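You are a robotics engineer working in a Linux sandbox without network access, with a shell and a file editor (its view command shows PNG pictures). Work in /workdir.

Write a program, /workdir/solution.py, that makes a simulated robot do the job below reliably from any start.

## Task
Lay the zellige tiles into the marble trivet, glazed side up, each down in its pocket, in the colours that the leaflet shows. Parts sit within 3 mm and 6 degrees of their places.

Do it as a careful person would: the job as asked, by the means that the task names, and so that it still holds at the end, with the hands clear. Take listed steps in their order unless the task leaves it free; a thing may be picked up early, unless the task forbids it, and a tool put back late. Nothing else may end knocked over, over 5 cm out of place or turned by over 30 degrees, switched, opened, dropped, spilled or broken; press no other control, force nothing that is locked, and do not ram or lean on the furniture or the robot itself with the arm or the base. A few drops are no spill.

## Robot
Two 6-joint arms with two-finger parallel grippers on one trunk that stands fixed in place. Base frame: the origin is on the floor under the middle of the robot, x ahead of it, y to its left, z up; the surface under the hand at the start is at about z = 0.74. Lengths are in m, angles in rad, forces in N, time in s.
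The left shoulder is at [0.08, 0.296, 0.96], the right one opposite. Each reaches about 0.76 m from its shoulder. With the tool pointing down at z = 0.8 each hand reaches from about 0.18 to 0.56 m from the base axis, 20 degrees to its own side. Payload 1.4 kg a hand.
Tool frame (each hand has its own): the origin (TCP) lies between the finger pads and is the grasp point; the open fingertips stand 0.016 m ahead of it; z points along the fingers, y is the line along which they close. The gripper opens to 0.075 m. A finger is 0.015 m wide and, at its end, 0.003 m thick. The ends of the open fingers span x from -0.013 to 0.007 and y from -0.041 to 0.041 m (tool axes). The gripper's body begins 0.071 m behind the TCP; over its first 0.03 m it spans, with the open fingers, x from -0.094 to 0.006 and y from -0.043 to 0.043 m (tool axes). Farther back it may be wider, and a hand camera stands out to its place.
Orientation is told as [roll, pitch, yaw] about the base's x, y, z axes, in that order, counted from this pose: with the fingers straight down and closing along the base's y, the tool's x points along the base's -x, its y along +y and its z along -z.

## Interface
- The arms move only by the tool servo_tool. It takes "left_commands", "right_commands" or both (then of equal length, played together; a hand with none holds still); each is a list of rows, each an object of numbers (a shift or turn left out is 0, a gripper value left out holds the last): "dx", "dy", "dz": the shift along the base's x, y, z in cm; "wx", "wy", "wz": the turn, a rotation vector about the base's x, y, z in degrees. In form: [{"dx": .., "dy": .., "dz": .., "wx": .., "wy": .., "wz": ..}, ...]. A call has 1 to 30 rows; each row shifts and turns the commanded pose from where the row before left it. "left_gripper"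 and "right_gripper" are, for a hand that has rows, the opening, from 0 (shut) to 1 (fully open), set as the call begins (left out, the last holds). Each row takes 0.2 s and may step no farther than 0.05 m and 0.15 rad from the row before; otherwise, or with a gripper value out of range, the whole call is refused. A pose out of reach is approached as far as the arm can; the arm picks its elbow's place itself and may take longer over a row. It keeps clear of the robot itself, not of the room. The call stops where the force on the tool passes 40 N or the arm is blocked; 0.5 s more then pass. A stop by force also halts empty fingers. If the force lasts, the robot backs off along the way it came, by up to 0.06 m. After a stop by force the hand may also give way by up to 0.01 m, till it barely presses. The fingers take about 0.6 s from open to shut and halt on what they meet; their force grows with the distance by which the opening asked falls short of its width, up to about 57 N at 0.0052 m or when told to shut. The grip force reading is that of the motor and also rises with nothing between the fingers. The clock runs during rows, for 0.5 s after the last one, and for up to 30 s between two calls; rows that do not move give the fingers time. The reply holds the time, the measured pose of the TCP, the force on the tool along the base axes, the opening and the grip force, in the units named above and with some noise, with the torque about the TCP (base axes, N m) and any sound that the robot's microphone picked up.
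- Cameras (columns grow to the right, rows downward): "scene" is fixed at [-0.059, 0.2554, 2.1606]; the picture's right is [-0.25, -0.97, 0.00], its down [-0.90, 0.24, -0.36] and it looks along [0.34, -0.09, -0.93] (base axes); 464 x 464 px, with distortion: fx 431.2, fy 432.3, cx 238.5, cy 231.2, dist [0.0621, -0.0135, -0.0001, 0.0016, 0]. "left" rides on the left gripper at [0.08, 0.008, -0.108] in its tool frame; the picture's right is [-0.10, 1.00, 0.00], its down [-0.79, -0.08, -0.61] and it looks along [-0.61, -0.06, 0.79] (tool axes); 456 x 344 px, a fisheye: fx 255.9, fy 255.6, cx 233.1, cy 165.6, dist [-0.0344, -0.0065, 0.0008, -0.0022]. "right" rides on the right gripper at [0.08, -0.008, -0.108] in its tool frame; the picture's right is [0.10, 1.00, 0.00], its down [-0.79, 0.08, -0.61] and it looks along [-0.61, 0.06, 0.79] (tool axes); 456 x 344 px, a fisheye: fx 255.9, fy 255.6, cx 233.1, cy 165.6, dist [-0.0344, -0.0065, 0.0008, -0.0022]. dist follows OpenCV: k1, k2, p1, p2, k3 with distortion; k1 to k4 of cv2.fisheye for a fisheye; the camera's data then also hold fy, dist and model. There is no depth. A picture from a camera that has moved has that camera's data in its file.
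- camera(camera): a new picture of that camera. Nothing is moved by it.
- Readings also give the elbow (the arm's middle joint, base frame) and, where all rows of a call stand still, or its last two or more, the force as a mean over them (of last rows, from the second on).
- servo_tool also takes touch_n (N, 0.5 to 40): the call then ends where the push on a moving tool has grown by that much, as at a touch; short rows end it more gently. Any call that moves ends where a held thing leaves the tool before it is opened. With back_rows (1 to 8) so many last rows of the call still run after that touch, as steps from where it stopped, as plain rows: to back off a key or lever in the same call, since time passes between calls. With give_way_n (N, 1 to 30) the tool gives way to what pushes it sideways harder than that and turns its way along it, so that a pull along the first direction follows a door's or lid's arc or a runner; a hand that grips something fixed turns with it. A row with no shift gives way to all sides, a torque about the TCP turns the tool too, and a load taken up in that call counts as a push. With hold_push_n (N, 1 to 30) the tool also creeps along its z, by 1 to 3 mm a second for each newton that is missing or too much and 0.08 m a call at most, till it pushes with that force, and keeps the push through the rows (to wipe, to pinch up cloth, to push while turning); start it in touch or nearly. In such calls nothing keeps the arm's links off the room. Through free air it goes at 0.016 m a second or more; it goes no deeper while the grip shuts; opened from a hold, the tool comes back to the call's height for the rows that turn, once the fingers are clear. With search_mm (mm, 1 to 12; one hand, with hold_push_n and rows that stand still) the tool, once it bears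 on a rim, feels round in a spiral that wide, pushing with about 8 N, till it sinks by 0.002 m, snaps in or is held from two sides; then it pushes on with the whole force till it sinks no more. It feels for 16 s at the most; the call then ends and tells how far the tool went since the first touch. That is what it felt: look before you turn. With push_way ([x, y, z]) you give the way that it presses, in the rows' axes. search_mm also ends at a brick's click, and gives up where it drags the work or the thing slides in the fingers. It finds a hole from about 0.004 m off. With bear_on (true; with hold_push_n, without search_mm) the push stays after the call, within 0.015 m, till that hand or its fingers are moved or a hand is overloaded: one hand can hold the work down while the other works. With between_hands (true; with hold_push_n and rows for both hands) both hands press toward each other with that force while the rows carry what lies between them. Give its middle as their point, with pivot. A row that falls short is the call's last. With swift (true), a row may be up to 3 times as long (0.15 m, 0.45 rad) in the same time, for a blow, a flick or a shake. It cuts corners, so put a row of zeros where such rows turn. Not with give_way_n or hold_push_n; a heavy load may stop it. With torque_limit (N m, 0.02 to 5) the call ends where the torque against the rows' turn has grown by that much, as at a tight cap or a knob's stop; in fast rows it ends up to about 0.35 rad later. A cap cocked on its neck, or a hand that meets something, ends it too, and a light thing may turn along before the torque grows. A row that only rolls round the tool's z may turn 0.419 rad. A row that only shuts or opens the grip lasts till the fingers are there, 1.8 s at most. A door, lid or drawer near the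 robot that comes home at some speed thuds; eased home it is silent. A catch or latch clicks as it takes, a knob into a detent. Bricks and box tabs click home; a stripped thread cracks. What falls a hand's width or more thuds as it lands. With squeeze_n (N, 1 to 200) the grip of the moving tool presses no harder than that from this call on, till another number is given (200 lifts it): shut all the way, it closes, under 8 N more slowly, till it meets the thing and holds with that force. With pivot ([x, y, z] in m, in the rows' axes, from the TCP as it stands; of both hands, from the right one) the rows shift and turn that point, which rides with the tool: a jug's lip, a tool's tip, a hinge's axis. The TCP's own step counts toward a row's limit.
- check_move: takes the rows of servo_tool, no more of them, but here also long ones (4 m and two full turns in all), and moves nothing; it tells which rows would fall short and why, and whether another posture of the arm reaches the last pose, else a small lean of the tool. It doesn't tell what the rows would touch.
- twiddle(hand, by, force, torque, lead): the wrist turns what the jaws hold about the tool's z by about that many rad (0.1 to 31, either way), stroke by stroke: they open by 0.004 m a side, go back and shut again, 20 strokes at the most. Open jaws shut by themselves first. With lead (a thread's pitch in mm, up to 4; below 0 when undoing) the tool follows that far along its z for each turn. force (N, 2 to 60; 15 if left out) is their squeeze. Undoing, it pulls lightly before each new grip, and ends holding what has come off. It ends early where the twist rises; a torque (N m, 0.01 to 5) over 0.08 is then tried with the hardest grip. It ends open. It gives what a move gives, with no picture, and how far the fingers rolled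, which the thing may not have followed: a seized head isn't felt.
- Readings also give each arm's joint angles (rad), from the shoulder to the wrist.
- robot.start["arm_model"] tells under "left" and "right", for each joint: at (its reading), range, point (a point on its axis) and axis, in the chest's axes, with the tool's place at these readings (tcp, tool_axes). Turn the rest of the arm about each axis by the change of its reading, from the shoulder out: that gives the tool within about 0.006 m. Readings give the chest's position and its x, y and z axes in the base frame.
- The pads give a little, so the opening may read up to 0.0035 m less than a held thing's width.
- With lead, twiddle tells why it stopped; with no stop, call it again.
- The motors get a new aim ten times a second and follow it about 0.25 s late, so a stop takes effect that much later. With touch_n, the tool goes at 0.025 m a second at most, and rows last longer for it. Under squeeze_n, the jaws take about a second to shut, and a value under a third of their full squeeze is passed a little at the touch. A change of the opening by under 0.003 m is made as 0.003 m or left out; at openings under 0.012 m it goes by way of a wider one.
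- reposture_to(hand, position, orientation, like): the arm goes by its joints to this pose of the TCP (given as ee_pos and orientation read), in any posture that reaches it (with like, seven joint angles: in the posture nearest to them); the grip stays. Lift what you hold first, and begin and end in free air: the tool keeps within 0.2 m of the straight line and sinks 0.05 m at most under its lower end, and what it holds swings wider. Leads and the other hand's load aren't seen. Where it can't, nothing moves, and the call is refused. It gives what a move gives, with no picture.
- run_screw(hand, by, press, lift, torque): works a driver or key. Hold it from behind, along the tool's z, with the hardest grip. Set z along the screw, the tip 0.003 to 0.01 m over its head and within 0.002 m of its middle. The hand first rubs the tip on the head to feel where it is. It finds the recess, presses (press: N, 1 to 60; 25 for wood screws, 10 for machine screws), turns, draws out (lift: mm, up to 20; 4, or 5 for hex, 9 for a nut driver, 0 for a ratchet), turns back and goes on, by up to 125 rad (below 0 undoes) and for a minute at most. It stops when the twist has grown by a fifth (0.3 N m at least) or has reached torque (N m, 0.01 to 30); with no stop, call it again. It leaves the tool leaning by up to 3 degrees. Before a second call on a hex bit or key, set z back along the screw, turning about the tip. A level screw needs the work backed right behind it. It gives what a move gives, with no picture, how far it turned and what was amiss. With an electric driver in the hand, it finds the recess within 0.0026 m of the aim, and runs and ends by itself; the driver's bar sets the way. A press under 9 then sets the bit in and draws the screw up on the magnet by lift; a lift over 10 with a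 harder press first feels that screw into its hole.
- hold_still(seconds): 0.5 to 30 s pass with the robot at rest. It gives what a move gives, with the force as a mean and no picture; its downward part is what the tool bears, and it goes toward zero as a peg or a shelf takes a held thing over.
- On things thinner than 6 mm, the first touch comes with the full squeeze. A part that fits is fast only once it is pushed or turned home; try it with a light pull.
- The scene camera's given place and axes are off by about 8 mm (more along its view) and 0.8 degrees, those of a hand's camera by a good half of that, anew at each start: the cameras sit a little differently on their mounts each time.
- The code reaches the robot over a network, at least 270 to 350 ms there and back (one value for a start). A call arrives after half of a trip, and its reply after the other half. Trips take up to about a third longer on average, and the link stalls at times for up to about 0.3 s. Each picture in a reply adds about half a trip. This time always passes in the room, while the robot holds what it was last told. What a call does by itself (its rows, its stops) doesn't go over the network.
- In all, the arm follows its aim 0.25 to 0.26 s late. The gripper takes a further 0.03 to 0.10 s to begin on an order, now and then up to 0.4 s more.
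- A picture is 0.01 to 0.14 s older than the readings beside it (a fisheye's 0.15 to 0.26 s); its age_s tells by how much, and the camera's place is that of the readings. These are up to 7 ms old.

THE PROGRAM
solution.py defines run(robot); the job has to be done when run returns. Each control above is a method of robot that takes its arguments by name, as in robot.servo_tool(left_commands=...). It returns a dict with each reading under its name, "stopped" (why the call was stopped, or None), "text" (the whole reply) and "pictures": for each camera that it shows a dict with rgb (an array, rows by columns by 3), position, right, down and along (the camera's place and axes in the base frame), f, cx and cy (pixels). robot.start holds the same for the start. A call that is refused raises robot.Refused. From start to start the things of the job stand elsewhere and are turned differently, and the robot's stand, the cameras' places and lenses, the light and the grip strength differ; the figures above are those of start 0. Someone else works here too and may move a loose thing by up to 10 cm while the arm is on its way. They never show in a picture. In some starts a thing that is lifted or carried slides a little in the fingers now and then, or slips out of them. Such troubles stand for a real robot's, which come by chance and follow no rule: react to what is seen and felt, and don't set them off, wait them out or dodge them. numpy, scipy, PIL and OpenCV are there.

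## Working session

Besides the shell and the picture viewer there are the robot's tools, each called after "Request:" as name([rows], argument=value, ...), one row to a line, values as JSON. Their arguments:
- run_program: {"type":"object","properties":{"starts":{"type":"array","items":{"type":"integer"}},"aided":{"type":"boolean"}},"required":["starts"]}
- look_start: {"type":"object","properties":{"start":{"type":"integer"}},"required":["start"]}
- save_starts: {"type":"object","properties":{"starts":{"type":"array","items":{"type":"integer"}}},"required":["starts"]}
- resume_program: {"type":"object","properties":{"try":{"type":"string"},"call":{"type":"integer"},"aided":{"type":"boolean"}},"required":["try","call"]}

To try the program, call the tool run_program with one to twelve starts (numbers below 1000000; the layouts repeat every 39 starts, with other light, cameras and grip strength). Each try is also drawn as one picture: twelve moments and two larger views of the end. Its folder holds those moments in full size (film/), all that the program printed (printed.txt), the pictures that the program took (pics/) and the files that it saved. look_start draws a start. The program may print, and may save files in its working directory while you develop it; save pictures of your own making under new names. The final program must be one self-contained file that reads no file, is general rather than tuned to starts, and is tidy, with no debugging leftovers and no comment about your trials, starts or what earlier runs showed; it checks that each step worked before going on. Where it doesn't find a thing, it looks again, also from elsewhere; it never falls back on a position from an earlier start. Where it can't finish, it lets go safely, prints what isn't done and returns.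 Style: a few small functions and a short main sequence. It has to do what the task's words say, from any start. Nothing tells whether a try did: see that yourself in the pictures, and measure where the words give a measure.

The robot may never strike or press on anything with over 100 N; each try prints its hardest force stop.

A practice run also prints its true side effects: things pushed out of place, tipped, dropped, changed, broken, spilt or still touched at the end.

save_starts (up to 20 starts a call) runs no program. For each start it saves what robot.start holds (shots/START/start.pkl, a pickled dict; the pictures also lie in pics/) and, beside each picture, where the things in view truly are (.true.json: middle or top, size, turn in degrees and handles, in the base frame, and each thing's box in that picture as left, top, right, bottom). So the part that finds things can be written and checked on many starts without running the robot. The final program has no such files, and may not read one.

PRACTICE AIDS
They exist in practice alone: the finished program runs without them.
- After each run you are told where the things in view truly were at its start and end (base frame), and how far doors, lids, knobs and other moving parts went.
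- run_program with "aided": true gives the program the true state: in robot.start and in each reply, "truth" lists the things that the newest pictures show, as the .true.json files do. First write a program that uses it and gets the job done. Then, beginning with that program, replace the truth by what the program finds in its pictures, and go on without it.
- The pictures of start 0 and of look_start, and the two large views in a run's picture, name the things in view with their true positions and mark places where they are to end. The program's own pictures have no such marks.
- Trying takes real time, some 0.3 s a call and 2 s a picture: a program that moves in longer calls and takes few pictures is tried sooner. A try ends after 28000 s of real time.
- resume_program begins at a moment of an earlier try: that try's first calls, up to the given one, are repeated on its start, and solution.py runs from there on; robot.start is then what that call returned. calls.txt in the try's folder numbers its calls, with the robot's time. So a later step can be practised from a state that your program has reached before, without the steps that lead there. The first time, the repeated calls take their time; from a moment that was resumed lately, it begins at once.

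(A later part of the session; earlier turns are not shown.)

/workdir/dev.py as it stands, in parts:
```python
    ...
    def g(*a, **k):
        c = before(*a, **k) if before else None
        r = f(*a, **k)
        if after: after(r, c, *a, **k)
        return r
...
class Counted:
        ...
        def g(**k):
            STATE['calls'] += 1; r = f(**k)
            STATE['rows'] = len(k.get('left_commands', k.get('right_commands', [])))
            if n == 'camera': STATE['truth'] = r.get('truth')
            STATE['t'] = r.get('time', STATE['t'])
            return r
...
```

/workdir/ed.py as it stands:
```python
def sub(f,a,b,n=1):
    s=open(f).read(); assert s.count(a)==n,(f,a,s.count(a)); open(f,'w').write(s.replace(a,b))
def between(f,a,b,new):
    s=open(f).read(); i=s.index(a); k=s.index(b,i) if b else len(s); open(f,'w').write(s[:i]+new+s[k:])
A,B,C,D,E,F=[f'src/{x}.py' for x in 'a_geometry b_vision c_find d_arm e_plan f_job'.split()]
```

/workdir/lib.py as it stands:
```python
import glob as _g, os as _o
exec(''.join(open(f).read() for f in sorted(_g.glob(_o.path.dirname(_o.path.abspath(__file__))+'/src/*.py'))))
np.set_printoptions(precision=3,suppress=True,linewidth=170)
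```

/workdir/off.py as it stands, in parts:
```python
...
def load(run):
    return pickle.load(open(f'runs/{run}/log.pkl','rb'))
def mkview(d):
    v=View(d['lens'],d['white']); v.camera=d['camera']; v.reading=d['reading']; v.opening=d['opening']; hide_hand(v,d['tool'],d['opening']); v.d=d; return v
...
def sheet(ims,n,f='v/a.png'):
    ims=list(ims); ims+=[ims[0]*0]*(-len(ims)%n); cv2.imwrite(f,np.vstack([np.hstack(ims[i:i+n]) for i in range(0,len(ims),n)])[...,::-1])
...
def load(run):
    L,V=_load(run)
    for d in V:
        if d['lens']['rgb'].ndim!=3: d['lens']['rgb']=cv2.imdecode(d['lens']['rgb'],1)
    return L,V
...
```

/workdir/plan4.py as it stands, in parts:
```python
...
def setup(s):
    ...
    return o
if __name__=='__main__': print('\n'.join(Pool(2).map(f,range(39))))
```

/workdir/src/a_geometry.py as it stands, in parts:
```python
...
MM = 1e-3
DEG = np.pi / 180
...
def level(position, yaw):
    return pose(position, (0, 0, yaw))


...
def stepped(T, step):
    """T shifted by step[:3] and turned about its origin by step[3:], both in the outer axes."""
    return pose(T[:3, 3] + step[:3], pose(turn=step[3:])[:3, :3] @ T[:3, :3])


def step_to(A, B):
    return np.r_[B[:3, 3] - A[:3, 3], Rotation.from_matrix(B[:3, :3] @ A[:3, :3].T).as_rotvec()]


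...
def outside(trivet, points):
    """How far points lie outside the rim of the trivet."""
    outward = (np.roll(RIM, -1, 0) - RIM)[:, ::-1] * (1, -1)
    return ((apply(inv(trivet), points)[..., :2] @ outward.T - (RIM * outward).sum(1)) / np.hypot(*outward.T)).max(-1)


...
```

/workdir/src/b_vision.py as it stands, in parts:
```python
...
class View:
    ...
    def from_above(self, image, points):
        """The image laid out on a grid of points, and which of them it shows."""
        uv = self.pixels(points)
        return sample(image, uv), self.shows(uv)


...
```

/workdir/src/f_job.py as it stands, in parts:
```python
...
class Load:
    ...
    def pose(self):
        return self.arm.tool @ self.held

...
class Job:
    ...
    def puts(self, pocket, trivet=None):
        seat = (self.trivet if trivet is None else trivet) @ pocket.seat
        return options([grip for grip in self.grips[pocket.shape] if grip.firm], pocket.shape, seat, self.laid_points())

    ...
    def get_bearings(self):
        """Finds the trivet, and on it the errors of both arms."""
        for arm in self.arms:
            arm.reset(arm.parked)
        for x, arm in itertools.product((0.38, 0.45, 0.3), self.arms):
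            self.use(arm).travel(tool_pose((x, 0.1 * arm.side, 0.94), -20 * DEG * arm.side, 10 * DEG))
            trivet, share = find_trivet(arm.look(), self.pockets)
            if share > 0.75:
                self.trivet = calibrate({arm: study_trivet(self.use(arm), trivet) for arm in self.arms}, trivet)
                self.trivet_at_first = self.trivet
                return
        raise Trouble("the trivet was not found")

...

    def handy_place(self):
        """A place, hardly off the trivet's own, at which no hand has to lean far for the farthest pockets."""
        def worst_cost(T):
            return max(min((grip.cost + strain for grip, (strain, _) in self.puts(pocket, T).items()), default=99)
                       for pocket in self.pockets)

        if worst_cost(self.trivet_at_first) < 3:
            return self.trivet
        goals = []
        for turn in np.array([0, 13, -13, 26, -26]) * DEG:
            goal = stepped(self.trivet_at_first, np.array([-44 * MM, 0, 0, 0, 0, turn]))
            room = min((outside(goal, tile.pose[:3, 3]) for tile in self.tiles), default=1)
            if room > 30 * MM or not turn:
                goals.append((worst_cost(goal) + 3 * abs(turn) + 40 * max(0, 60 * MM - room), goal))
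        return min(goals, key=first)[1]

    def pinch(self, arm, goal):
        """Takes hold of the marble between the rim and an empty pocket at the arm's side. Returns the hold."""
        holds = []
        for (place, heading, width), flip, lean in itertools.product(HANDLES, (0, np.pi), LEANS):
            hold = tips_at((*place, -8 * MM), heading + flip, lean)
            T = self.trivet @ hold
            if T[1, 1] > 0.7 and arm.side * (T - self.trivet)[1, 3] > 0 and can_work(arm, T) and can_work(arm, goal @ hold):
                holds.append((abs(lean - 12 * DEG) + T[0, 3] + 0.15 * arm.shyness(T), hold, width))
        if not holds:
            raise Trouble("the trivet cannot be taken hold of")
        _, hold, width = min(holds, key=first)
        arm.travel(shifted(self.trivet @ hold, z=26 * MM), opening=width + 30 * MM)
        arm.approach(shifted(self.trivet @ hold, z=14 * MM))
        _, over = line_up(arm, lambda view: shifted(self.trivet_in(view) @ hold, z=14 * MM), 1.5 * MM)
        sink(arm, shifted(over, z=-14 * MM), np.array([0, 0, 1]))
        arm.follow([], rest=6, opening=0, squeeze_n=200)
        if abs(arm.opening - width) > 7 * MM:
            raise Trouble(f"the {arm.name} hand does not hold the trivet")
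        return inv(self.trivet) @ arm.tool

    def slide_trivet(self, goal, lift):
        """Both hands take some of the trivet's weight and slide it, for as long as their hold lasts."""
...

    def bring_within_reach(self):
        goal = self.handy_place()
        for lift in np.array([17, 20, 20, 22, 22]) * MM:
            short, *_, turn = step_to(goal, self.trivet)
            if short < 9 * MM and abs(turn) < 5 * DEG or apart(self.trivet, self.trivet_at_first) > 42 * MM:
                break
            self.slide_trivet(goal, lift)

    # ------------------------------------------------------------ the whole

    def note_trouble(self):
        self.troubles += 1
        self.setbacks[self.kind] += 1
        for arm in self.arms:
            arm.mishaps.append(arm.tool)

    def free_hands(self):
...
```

View /workdir/v/a.png

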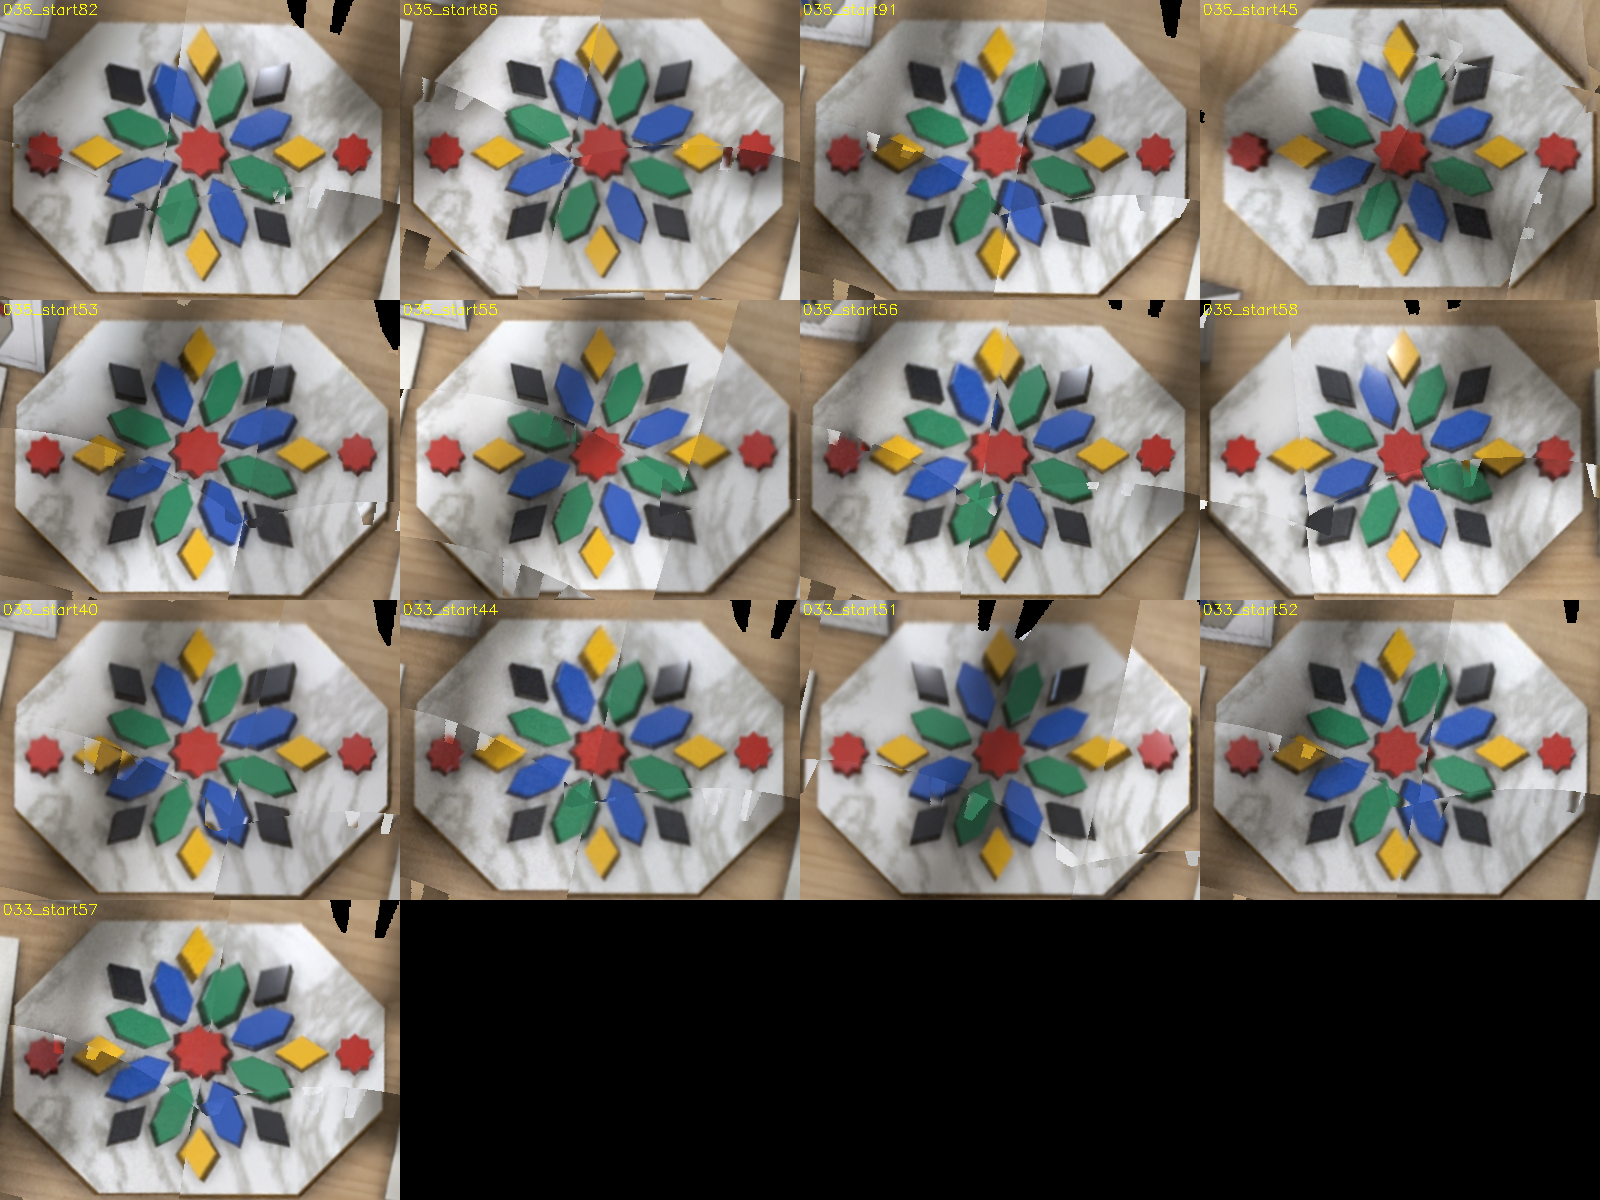

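```bash
cd /workdir && ls -ld --time-style=full-iso runs/03[345]_*/trace.txt | awk '{print $7,$9}' | cut -c1-8,19-; for f in runs/03[0-5]_*/trace.txt; do if grep -q '^slid' $f; then echo $f; grep '^bearings\|^slid\|^survey' $f | cut -c1-125 | sed 's/\[array.*//' | awk '/^survey/{s=$0; if(!n++)print; next}{print} END{print s}'; fi; done
```

```text
03:05:05 runs/033_start40/trace.txt
03:01:40 runs/033_start41/trace.txt
02:29:25 runs/033_start43/trace.txt
03:10:09 runs/033_start44/trace.txt
02:37:57 runs/033_start47/trace.txt
02:53:43 runs/033_start51/trace.txt
03:13:35 runs/033_start52/trace.txt
02:54:32 runs/033_start57/trace.txt
04:34:01 runs/035_start45/trace.txt
04:44:51 runs/035_start53/trace.txt
04:51:32 runs/035_start55/trace.txt
04:40:54 runs/035_start56/trace.txt
04:56:52 runs/035_start58/trace.txt
04:40:59 runs/035_start82/trace.txt
04:34:57 runs/035_start86/trace.txt
04:38:41 runs/035_start91/trace.txt
runs/030_start15/trace.txt
bearings [513.9 -82.1 760. ] y170 t0 
survey: loose 19 laid 0 trivet [516.3 -83.4 760. ] y170 t0 call 63 v13
slid [516.3 -83.4 760. ] y170 t0 -> [479.7 -83.6 760. ] y169 t0 goal [471.9 -82.1 760. ] y170 t0
slid [479.7 -83.6 760. ] y169 t0 -> [480.3 -85.  760. ] y169 t0 goal [471.9 -82.1 760. ] y170 t0
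slid [480.3 -85.  760. ] y169 t0 -> [477.9 -83.  760. ] y169 t0 goal [471.9 -82.1 760. ] y170 t0
slid [477.9 -83.  760. ] y169 t0 -> [478.9 -83.5 760. ] y169 t0 goal [471.9 -82.1 760. ] y170 t0
slid [478.9 -83.5 760. ] y169 t0 -> [477.6 -83.4 760. ] y169 t0 goal [471.9 -82.1 760. ] y170 t0
slid [477.4 -82.3 760. ] y169 t0 -> [478.3 -83.8 760. ] y169 t0 goal [471.9 -82.1 760. ] y170 t0
slid [478.3 -83.8 760. ] y169 t0 -> [477.7 -83.4 760. ] y169 t0 goal [471.9 -82.1 760. ] y170 t0
slid [477.7 -83.4 760. ] y169 t0 -> [477.8 -83.4 760. ] y169 t0 goal [471.9 -82.1 760. ] y170 t0
slid [477.8 -83.4 760. ] y169 t0 -> [478.  -83.9 760. ] y169 t0 goal [471.9 -82.1 760. ] y170 t0
slid [478.  -83.9 760. ] y169 t0 -> [476.5 -83.7 760. ] y169 t0 goal [471.9 -82.1 760. ] y170 t0
survey: loose 0 laid 19 trivet [475.9 -82.8 760. ] y169 t0 call 1213 v336
runs/030_start21/trace.txt
bearings [596.7 116.1 760. ] y175 t0 
survey: loose 19 laid 0 trivet [597.3 117.4 760. ] y175 t0 call 60 v13
slid [597.3 117.4 760. ] y175 t0 -> [588.7 110.6 760. ] y180 t0 goal [554.7 116.1 760. ] y-161 t0
slid [588.7 110.6 760. ] y180 t0 -> [565.2 104.6 760. ] y-170 t0 goal [554.7 116.1 760. ] y-161 t0
slid [565.2 104.6 760. ] y-170 t0 -> [555.1 110.9 760. ] y-167 t0 goal [554.7 116.1 760. ] y-161 t0
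slid [555.1 110.9 760. ] y-167 t0 -> [551.5 114.1 760. ] y-165 t0 goal [554.7 116.1 760. ] y-161 t0
survey: loose 1 laid 18 trivet [552.9 113.2 760. ] y-165 t0 call 919 v231
runs/030_start9/trace.txt
bearings [485.4  17.4 760. ] y2 t0 
survey: loose 19 laid 0 trivet [485.5  16.7 760. ] y1 t0 call 62 v13
slid [485.5  16.7 760. ] y1 t0 -> [453.9  17.6 760. ] y2 t0 goal [443.4  17.4 760. ] y2 t0
slid [453.9  17.6 760. ] y2 t0 -> [451.5  19.3 760. ] y2 t0 goal [443.4  17.4 760. ] y2 t0
slid [451.5  19.3 760. ] y2 t0 -> [449.8  16.7 760. ] y2 t0 goal [443.4  17.4 760. ] y2 t0
slid [449.8  16.7 760. ] y2 t0 -> [448.   17.3 760. ] y2 t0 goal [443.4  17.4 760. ] y2 t0
survey: loose 0 laid 19 trivet [447.3  17.1 760. ] y2 t0 call 980 v275
runs/031_start15/trace.txt
bearings [514.  -82.1 760. ] y170 t0 
survey: loose 19 laid 0 trivet [516.5 -82.4 760. ] y170 t0 call 63 v13
slid [516.5 -82.4 760. ] y170 t0 -> [479.3 -84.1 760. ] y169 t0 goal [470.  -82.1 760. ] y170 t0
slid [479.3 -84.1 760. ] y169 t0 -> [478.4 -84.7 760. ] y169 t0 goal [470.  -82.1 760. ] y170 t0
survey: loose 10 laid 8 trivet [477.4 -83.7 760. ] y169 t0 call 899 v271
runs/031_start21/trace.txt
bearings [596.5 116.5 760. ] y175 t0 
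survey: loose 19 laid 0 trivet [596.8 117.7 760. ] y175 t0 call 60 v13
slid [596.8 117.7 760. ] y175 t0 -> [581.6 110.6 760. ] y-177 t0 goal [552.5 116.5 760. ] y-159 t0
slid [581.6 110.6 760. ] y-177 t0 -> [578.6 103.4 760. ] y-175 t0 goal [552.5 116.5 760. ] y-159 t0
slid [578.6 103.4 760. ] y-175 t0 -> [558.8 105.8 760. ] y14 t0 goal [552.5 116.5 760. ] y-159 t0
survey: loose 8 laid 11 trivet [559.5 104.6 760. ] y14 t0 call 949 v301
runs/031_start24/trace.txt
bearings [552.   32.7 760. ] y178 t0 
survey: loose 19 laid 0 trivet [553.5  32.5 760. ] y178 t0 call 60 v13
slid [553.5  32.5 760. ] y178 t0 -> [516.6  29.3 760. ] y-173 t0 goal [508.   32.7 760. ] y-169 t0
survey: loose 0 laid 19 trivet [517.8  28.3 760. ] y-172 t0 call 825 v233
runs/031_start9/trace.txt
bearings [485.4  17.6 760. ] y1 t0 
survey: loose 19 laid 0 trivet [485.5  16.5 760. ] y1 t0 call 62 v13
slid [485.5  16.5 760. ] y1 t0 -> [452.5  17.9 760. ] y2 t0 goal [441.4  17.6 760. ] y1 t0
slid [452.5  17.9 760. ] y2 t0 -> [450.4  17.8 760. ] y2 t0 goal [441.4  17.6 760. ] y1 t0
survey: loose 0 laid 19 trivet [448.9  16.9 760. ] y2 t0 call 794 v222
runs/033_start40/trace.txt
bearings [566.   79.9 760. ] y102 t0 
survey: loose 19 laid 0 trivet [568.7  78.2 760. ] y102 t0 call 61 v13
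slid [568.7  78.2 760. ] y102 t0 -> [527.2  80.4 760. ] y102 t0 goal [522.   79.9 760. ] y102 t0
survey: loose 0 laid 19 trivet [527.8  78.8 760. ] y102 t0 call 916 v265
runs/033_start43/trace.txt
bearings [557.8   4.6 760. ] y99 t0 
survey: loose 19 laid 0 trivet [559.9   4.8 760. ] y99 t0 call 98 v26
slid [559.9   4.8 760. ] y99 t0 -> [515.9   6.1 760. ] y99 t0 goal [513.8   4.6 760. ] y99 t0
survey: loose 15 laid 4 trivet [519.3   4.8 760. ] y98 t0 call 299 v85
runs/033_start47/trace.txt
bearings [509.  -28.1 760. ] y101 t0 
survey: loose 19 laid 0 trivet [511.2 -28.2 760. ] y101 t0 call 63 v13
slid [511.2 -28.2 760. ] y101 t0 -> [467.1 -26.1 760. ] y102 t0 goal [465.  -28.1 760. ] y101 t0
survey: loose 7 laid 12 trivet [466.1 -26.7 760. ] y102 t0 call 496 v136
runs/033_start57/trace.txt
bearings [559.9 -25.6 760. ] y101 t0 
survey: loose 19 laid 0 trivet [561.7 -26.6 760. ] y101 t0 call 60 v13
slid [561.7 -26.6 760. ] y101 t0 -> [517.  -24.6 760. ] y101 t0 goal [515.9 -25.6 760. ] y101 t0
survey: loose 0 laid 19 trivet [519.1 -26.1 760. ] y100 t0 call 802 v222
runs/035_start55/trace.txt
bearings [528.  85. 760.] y103 t0 
survey: loose 19 laid 0 trivet [531.2  83.7 760. ] y103 t0 call 62 v13
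slid [531.2  83.7 760. ] y103 t0 -> [482.1  88.9 760. ] y104 t0 goal [484.  85. 760.] y103 t0
survey: loose 0 laid 19 trivet [482.8  86.5 760. ] y103 t0 call 913 v265
runs/035_start58/trace.txt
bearings [565.6 -47.2 760. ] y99 t0 
survey: loose 19 laid 0 trivet [568.2 -47.2 760. ] y99 t0 call 60 v13
slid [568.2 -47.2 760. ] y99 t0 -> [523.4 -49.4 760. ] y86 t0 goal [521.6 -47.2 760. ] y86 t0
survey: loose 0 laid 19 trivet [523.1 -49.7 760. ] y86 t0 call 968 v277
runs/035_start82/trace.txt
bearings [557.5   9.9 760. ] y99 t0 
survey: loose 19 laid 0 trivet [559.3   9.7 760. ] y100 t0 call 60 v13
slid [559.3   9.7 760. ] y100 t0 -> [517.2   8.4 760. ] y100 t0 goal [513.5   9.9 760. ] y99 t0
survey: loose 0 laid 19 trivet [519.1   8.2 760. ] y100 t0 call 784 v229
runs/035_start86/trace.txt
bearings [509.9 -30.2 760. ] y101 t0 
survey: loose 19 laid 0 trivet [513.  -30.1 760. ] y101 t0 call 65 v13
slid [513.  -30.1 760. ] y101 t0 -> [473.2 -27.5 760. ] y102 t0 goal [465.9 -30.2 760. ] y101 t0
survey: loose 0 laid 19 trivet [471.2 -28.  760. ] y102 t0 call 669 v183
```

```bash
cd /workdir && cat > q4.py <<'E'
from off import *
import json,glob
from plan4 import R
from multiprocessing import Pool
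def f(key):
    job=Job(R); T0=level((*key[:2],.76),key[2]*DEG)
    def worst(T): return max(min((g.cost+s for g,(s,_) in job.puts(p,T).items()),default=99) for p in sorted(job.pockets,key=lambda p:-(T@p.seat)[0,3])[:7])
    o=f'{key} {worst(T0):.1f}'
    if worst(T0)>=3:
        for d in (28,36,44): o+=f' | {d}: '+' '.join(f'{worst(stepped(T0,np.array([-d*MM,0,0,0,0,t*DEG]))):.1f}' for t in (0,13,-13,26,-26))
    return o
keys={}
for s in range(39):
    for fn in glob.glob(f'shots/{s}/pics/*.true.json'):
        for t in json.load(open(fn))['things']:
            if 'trivet' in t['name']: keys.setdefault((*t['centre'][:2],t['yaw']),set()).add(s)
if __name__=='__main__':
    for k,o in zip(keys,Pool(2).map(f,list(keys))): print(sorted(keys[k]),o)
E
time python3 q4.py
```

```text
[0, 38] (0.51, 0.13, -78.0) 1.1
[1] (0.56, 0.08, -78.0) 5.8 | 28: 3.7 3.8 99.0 3.0 3.5 | 36: 3.0 3.4 2.3 2.6 2.7 | 44: 2.5 2.6 1.9 2.2 2.3
[2, 3, 5, 11, 13, 14, 17, 20, 26, 37] (0.51, 0.03, -78.0) 2.4
[4, 22, 35] (0.56, 0.03, -78.0) 7.2 | 28: 4.2 5.0 5.3 5.1 5.2 | 36: 3.5 3.9 4.2 4.0 4.1 | 44: 2.7 3.5 3.8 3.6 3.7
[6] (0.476, 0.11, -166.0) 1.2
[7] (0.55, 0.097, 177.0) 99.0 | 28: 5.4 4.1 7.2 3.0 7.4 | 36: 5.0 3.6 5.7 2.5 5.9 | 44: 3.9 3.0 5.2 2.1 5.4
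[8] (0.51, -0.02, -78.0) 3.4 | 28: 1.7 1.3 1.5 1.1 1.0 | 36: 1.5 0.9 1.1 0.9 0.9 | 44: 1.2 0.9 0.9 0.9 0.9
[9] (0.493, 0.015, 1.0) 5.4 | 28: 3.4 2.3 3.5 1.3 1.9 | 36: 2.7 1.9 2.8 0.9 1.5 | 44: 2.3 1.5 2.4 0.9 1.3
[10, 18, 19, 27] (0.56, -0.02, -78.0) 7.5 | 28: 5.0 3.8 5.1 3.8 3.8 | 36: 4.0 3.5 3.9 3.2 3.5 | 44: 3.6 2.8 3.5 2.8 2.8
[12] (0.56, 0.13, -78.0) 3.7 | 28: 2.0 2.7 1.7 4.0 2.3 | 36: 1.6 2.2 1.5 3.6 1.9 | 44: 1.4 1.8 1.1 3.0 1.6
[15] (0.515, -0.087, 169.0) 3.8 | 28: 2.1 2.8 1.4 3.7 0.9 | 36: 1.7 2.4 1.0 3.0 0.9 | 44: 1.5 2.0 0.9 2.6 0.8
[16, 23] (0.51, 0.08, -78.0) 2.2
[21] (0.601, 0.114, -5.0) 99.0 | 28: 99.0 99.0 99.0 7.7 99.0 | 36: 99.0 99.0 99.0 7.2 99.0 | 44: 99.0 7.6 99.0 5.7 99.0
[24] (0.559, 0.035, 178.0) 99.0 | 28: 99.0 7.4 99.0 5.5 7.4 | 36: 7.8 7.0 99.0 5.1 7.0 | 44: 7.3 5.5 99.0 4.0 5.4
[25] (0.403, 0.034, 178.0) 0.9
[28] (0.478, -0.075, 4.0) 2.7
[29, 31] (0.51, -0.07, -78.0) 2.1
[30] (0.49, -0.098, -9.0) 2.2
[32] (0.508, 0.011, -179.0) 7.4 | 28: 4.9 3.4 4.2 1.9 2.6 | 36: 3.8 2.7 3.7 1.5 2.2 | 44: 3.5 2.3 3.4 1.3 1.8
[33] (0.43, 0.016, 3.0) 1.5
[34] (0.464, 0.003, 168.0) 2.8
[36] (0.459, -0.059, 175.0) 1.6
real	0m8.843s
user	0m16.491s
sys	0m0.068s
```

```bash
cd /workdir && python3 - <<'E'
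from ed import *
between(F,'    def handy_place(self):','    def pinch(self','''    def worst_cost(self, trivet):
        return max(min((grip.cost + strain for grip, (strain, _) in self.puts(pocket, trivet).items()), default=99)
                   for pocket in self.pockets)

    def handy_place(self):
        """A place, hardly off the trivet's own, at which no hand has to lean far for the farthest pockets."""
        goals = []
        for nearer, turn in itertools.product(np.array([30, 36, 43]) * MM, np.array([0, 13, -13, 25, -25]) * DEG):
            goal = stepped(self.trivet_at_first, np.array([-nearer, 0, 0, 0, 0, turn]))
            room = min((outside(goal, tile.pose[:3, 3]) for tile in self.tiles), default=1)
            if room > 30 * MM or not turn:
                goals.append((self.worst_cost(goal) + 60 * nearer + 3 * abs(turn) + 40 * max(0, 60 * MM - room), goal))
        return min(goals, key=first)[1]

''')
between(F,'    def bring_within_reach(self):','    # ------------------------------------------------------------ the whole','''    def bring_within_reach(self):
        if self.trivet_at_first is None:
            self.trivet_at_first = self.trivet
        if self.worst_cost(self.trivet) < 3:
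            return
        goal = self.handy_place()
        for lift in np.array([17, 20, 20, 22, 22]) * MM:
            if self.worst_cost(self.trivet) > self.worst_cost(goal) + 1.3:
                self.slide_trivet(goal, lift)

''')
sub(F,'''                self.trivet_at_first = self.trivet
                return
''','''                return
''')
E
cat > q5.py <<'E'
from off import *
from plan4 import setup
import time
for s in (1,4,7,8,9,10,12,15,21,24,32):
    job=setup(s); t=time.time(); g=job.handy_place(); print(s,f'{job.worst_cost(job.trivet):.1f}',step_to(job.trivet,g)*U,f'{job.worst_cost(g):.1f} {time.time()-t:.1f}s')
    if s in(21,24):
        for d in (32,36,40,43): print('    ',d,[round(job.worst_cost(stepped(job.trivet,np.array([-d*MM,dy*MM,0,0,0,a*DEG]))),1) for dy in (0,-10) for a in (10,15,19,22,25)])
E
python3 q5.py; python3 - <<'E'
from off import *
L,V=load('035_start91')
c=[(i,d) for i,d in enumerate(V) if d['side']>0 and d['who']=='survey'][:6]
a=cv2.imread('start0/pics/000_scene.png')[...,::-1]
b=cv2.imread('runs/035_start91/film/'+sorted(__import__('os').listdir('runs/035_start91/film'))[-1])[...,::-1]
print(b.shape)
cv2.imwrite('v/a.png',cv2.resize(b[110:260,120:400],None,fx=5,fy=5,interpolation=cv2.INTER_CUBIC)[...,::-1])
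E
```

```text
1 99.0 [-30.   0.   0.   0.   0. -13.] 2.5 4.0s
4 99.0 [-43.   0.   0.   0.   0.   0.] 2.7 4.2s
7 99.0 [-30.   0.   0.   0.   0.  25.] 2.9 4.4s
8 3.4 [-30.   0.   0.   0.   0.   0.] 1.6 5.2s
9 5.4 [-30.   0.   0.   0.   0.  25.] 1.3 5.7s
10 7.5 [-36.   0.   0.   0.   0.   0.] 4.0 4.6s
12 99.0 [-30.   0.   0.   0.   0.   0.] 1.9 4.2s
15 3.8 [-30.   0.   0.   0.   0.   0.] 2.0 5.2s
21 99.0 [-43.   0.   0.   0.   0.  25.] 5.9 3.8s
     32 [99, 99, 99, 99, np.float64(7.5), 99, 99, 99, 99, np.float64(7.7)]
     36 [99, 99, 99, 99, np.float64(7.3), 99, 99, 99, 99, np.float64(7.4)]
     40 [99, 99, 99, np.float64(7.3), np.float64(7.1), 99, 99, 99, np.float64(7.4), np.float64(7.2)]
     43 [99, 99, 99, np.float64(7.1), np.float64(5.9), 99, 99, 99, np.float64(7.2), np.float64(7.1)]
24 99.0 [-43.   0.   0.   0.   0.  25.] 4.1 4.6s
     32 [np.float64(7.4), np.float64(7.1), np.float64(5.8), np.float64(5.6), np.float64(5.4), np.float64(7.6), np.float64(7.3), np.float64(7.1), np.float64(5.8), np.float64(5.6)]
     36 [np.float64(7.2), np.float64(5.8), np.float64(5.5), np.float64(5.3), np.float64(5.2), np.float64(7.4), np.float64(7.1), np.float64(5.8), np.float64(5.6), np.float64(5.4)]
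     40 [np.float64(7.0), np.float64(5.6), np.float64(5.3), np.float64(5.1), np.float64(5.0), np.float64(7.2), np.float64(5.8), np.float64(5.5), np.float64(5.4), np.float64(5.2)]
     43 [np.float64(5.7), np.float64(5.4), np.float64(5.2), np.float64(5.0), np.float64(4.1), np.float64(7.1), np.float64(5.7), np.float64(5.4), np.float64(5.2), np.float64(5.0)]
32 7.4 [-30.   0.   0.   0.   0.  25.] 1.9 5.5s
(400, 640, 3)
```

View /workdir/v/a.png

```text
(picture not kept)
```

```bash
cd /workdir && cat > q6.py <<'E'
from off import *
from plan4 import setup
for s in (1,4,12,21):
    job=setup(s)
    for T in (job.trivet,job.handy_place()):
        o=[]
        for p in job.pockets:
            r=[(g.cost+c,g.lean/DEG,g.arm.name[0]) for g,(c,_) in job.puts(p,T).items()]
            c=min(r,default=(99,0,''))
            if c[0]>2.5: o.append(f'{p.name} {(T@p.seat)[:2,3]*1e3} {c[0]:.1f} l{c[1]:.0f}{c[2]}')
        print(s,*o,sep='\n     ')
E
python3 q6.py; python3 - <<'E'
from off import *
L,V=load('035_start91')
# the leaflet as the left hand's survey views show it
c=[d for d in V if d['side']>0 and d['who']=='survey'][:6]
ims=[]
for d in c[2:4]:
    v=mkview(d); y,z=np.meshgrid(np.arange(.50,.17,-.0005),np.arange(.90,.74,-.0005))
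    g=np.stack([.585+(z-.74)*.45,y,z],-1); im,_=v.from_above(v.rgb,g); ims.append(np.clip(im*230,0,255).astype(np.uint8))
for d in [d for d in V if d['side']>0 and d['who']=='study' and d['tool'][0,3]>.48][:2]:
    v=mkview(d); im,_=v.from_above(v.rgb,g); ims.append(np.clip(im*230,0,255).astype(np.uint8))
sheet(ims,2)
E
```

```text
1
     blue petal at 112.5 degrees [612.7 116.2] 3.9 l38l
     green petal at 157.5 degrees [571.7 142.9] 99.0 l0
     green petal at 337.5 degrees [548.3  17.1] 2.7 l34r
     yellow diamond at 90 degrees [656.8 100.6] 3.5 l38l
     black diamond at 45 degrees [643.   26.1] 5.8 l42l
1
     black diamond at 45 degrees [598.8   8.8] 2.5 l34l
4
     blue petal at 22.5 degrees [596.2 -22.7] 4.0 l38l
     blue petal at 112.5 degrees [612.7  66.2] 7.2 l46r
     green petal at 67.5 degrees [622.9  18.3] 3.8 l38l
     green petal at 157.5 degrees [571.7  92.9] 99.0 l0
     yellow diamond at 90 degrees [656.8  50.6] 5.2 l42l
     black diamond at 45 degrees [643.  -23.9] 7.1 l46r
     black diamond at 135 degrees [613.9 113. ] 2.6 l34l
4
     black diamond at 45 degrees [600.  -23.9] 2.7 l34r
12
     green petal at 157.5 degrees [571.7 192.9] 99.0 l0
     green petal at 337.5 degrees [548.3  67.1] 4.5 l38l
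     yellow diamond at 90 degrees [656.8 150.6] 2.5 l34l
     black diamond at 45 degrees [643.   76.1] 3.7 l38l
12
21
     blue petal at 22.5 degrees [662.  133.2] 5.3 l42l
     blue petal at 292.5 degrees [620.2  53. ] 7.5 l46l
     green petal at 67.5 degrees [630.6 170.8] 99.0 l0
     green petal at 247.5 degrees [571.4  57.2] 4.1 l38r
     green petal at 337.5 degrees [657.8  84.4] 3.9 l38l
     yellow diamond at 0 degrees [699.6 105.4] 99.0 l0
     yellow diamond at 270 degrees [592.4  15.4] 3.0 l34l
     black diamond at 45 degrees [676.8 177.6] 3.9 l38l
     black diamond at 315 degrees [664.6  38.2] 7.0 l46l
     red small star at 0 degrees [754.4 100.6] 99.0 l0
21
     green petal at 247.5 degrees [555.2  50.1] 3.1 l34l
     black diamond at 315 degrees [647.7  72.2] 5.2 l42l
     red small star at 0 degrees [702.7 166.7] 5.9 l42l
```

View /workdir/v/a.png

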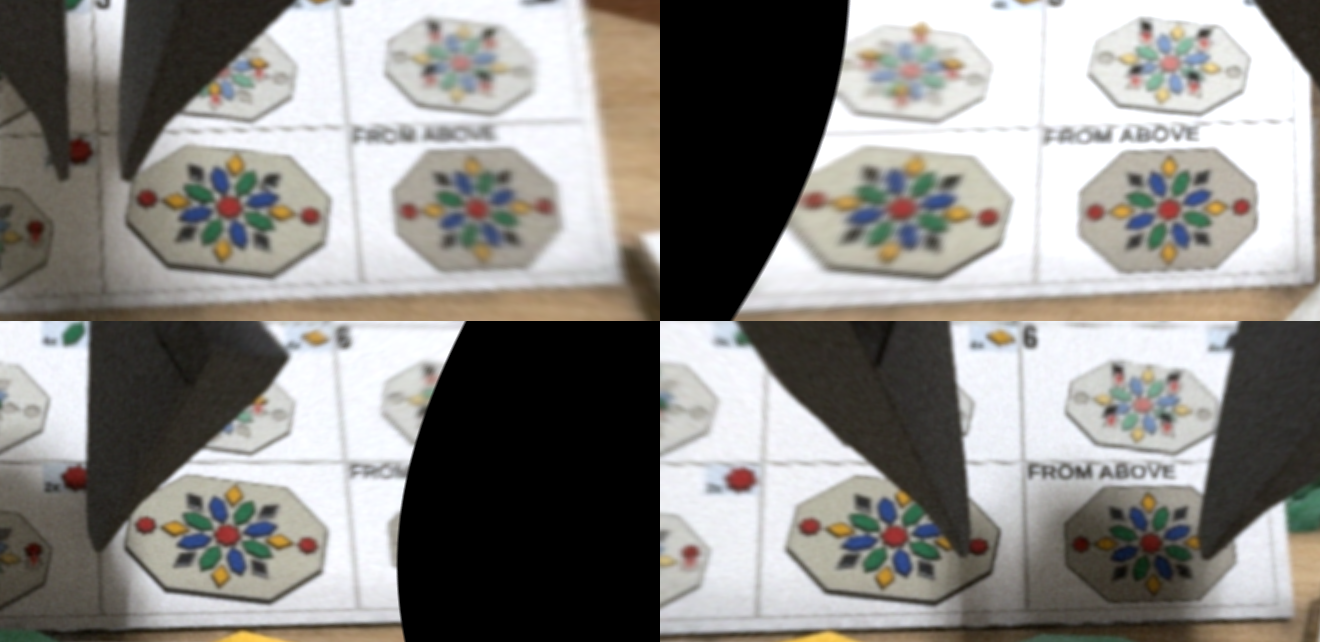

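```bash
cd /workdir; ls; wc -l src/*.py; cat mk.sh
```

```text
base.py
cal.pkl
cal.py
cal2.py
cal3.py
cal4.py
cal5.pkl
cal5.py
cal6.py
cal7.py
cal8.pkl
cal8.py
cal9.py
cam.py
cem.py
cl1.py
cl2.py
cl3.py
cl4.py
cl5.py
cl6.py
close.pkl
collect.py
collect2.py
dev.py
e.py
e10.py
e11.py
e12.py
e13.py
e14.py
e15.py
e2.py
e3.py
e4.py
e5.py
e6.py
e7.py
e8.py
e9.py
ed.py
exp1.py
exp2.py
exp3.py
fin.py
fitfing.py
fitgeo.py
i1.py
i2.py
i3.py
i4.py
i5.py
i6.py
kin.py
laid.pkl
lens.py
lf.py
lib.py
m1.py
m2.py
m3.py
mk.sh
mos.py
mv1.py
mv2.py
o1.py
o2.py
off.py
old
pics
plan1.py
plan2.py
plan3.py
plan4.py
plan5.py
plan6.py
plan7.py
plan8.py
pr1.py
pr2.py
q1.py
q2.py
q3.py
q4.py
q5.py
q6.py
reach2.py
runs
s1.py
s2.py
s3.py
s4.py
s5.py
seated.pkl
see.pkl
shots
sl1.py
solution.py
src
st0.py
st1.py
st2.py
st3.py
st4.py
st5.py
st6.py
stF.pkl
start0
stat.py
study.pkl
surv.pkl
sv1.py
sv2.py
sv3.py
sv4.py
t1.py
t2.py
t3.py
t4.py
tr.sh
tst.py
tt.py
v
  185 src/a_geometry.py
  178 src/b_vision.py
  248 src/c_find.py
  269 src/d_arm.py
   94 src/e_plan.py
  533 src/f_job.py
 1507 total
cd /workdir; cat src/*.py dev.py > solution.py; python3 -c "import ast;ast.parse(open('solution.py').read())"; python3 -m pyflakes solution.py 2>/dev/null; true
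```

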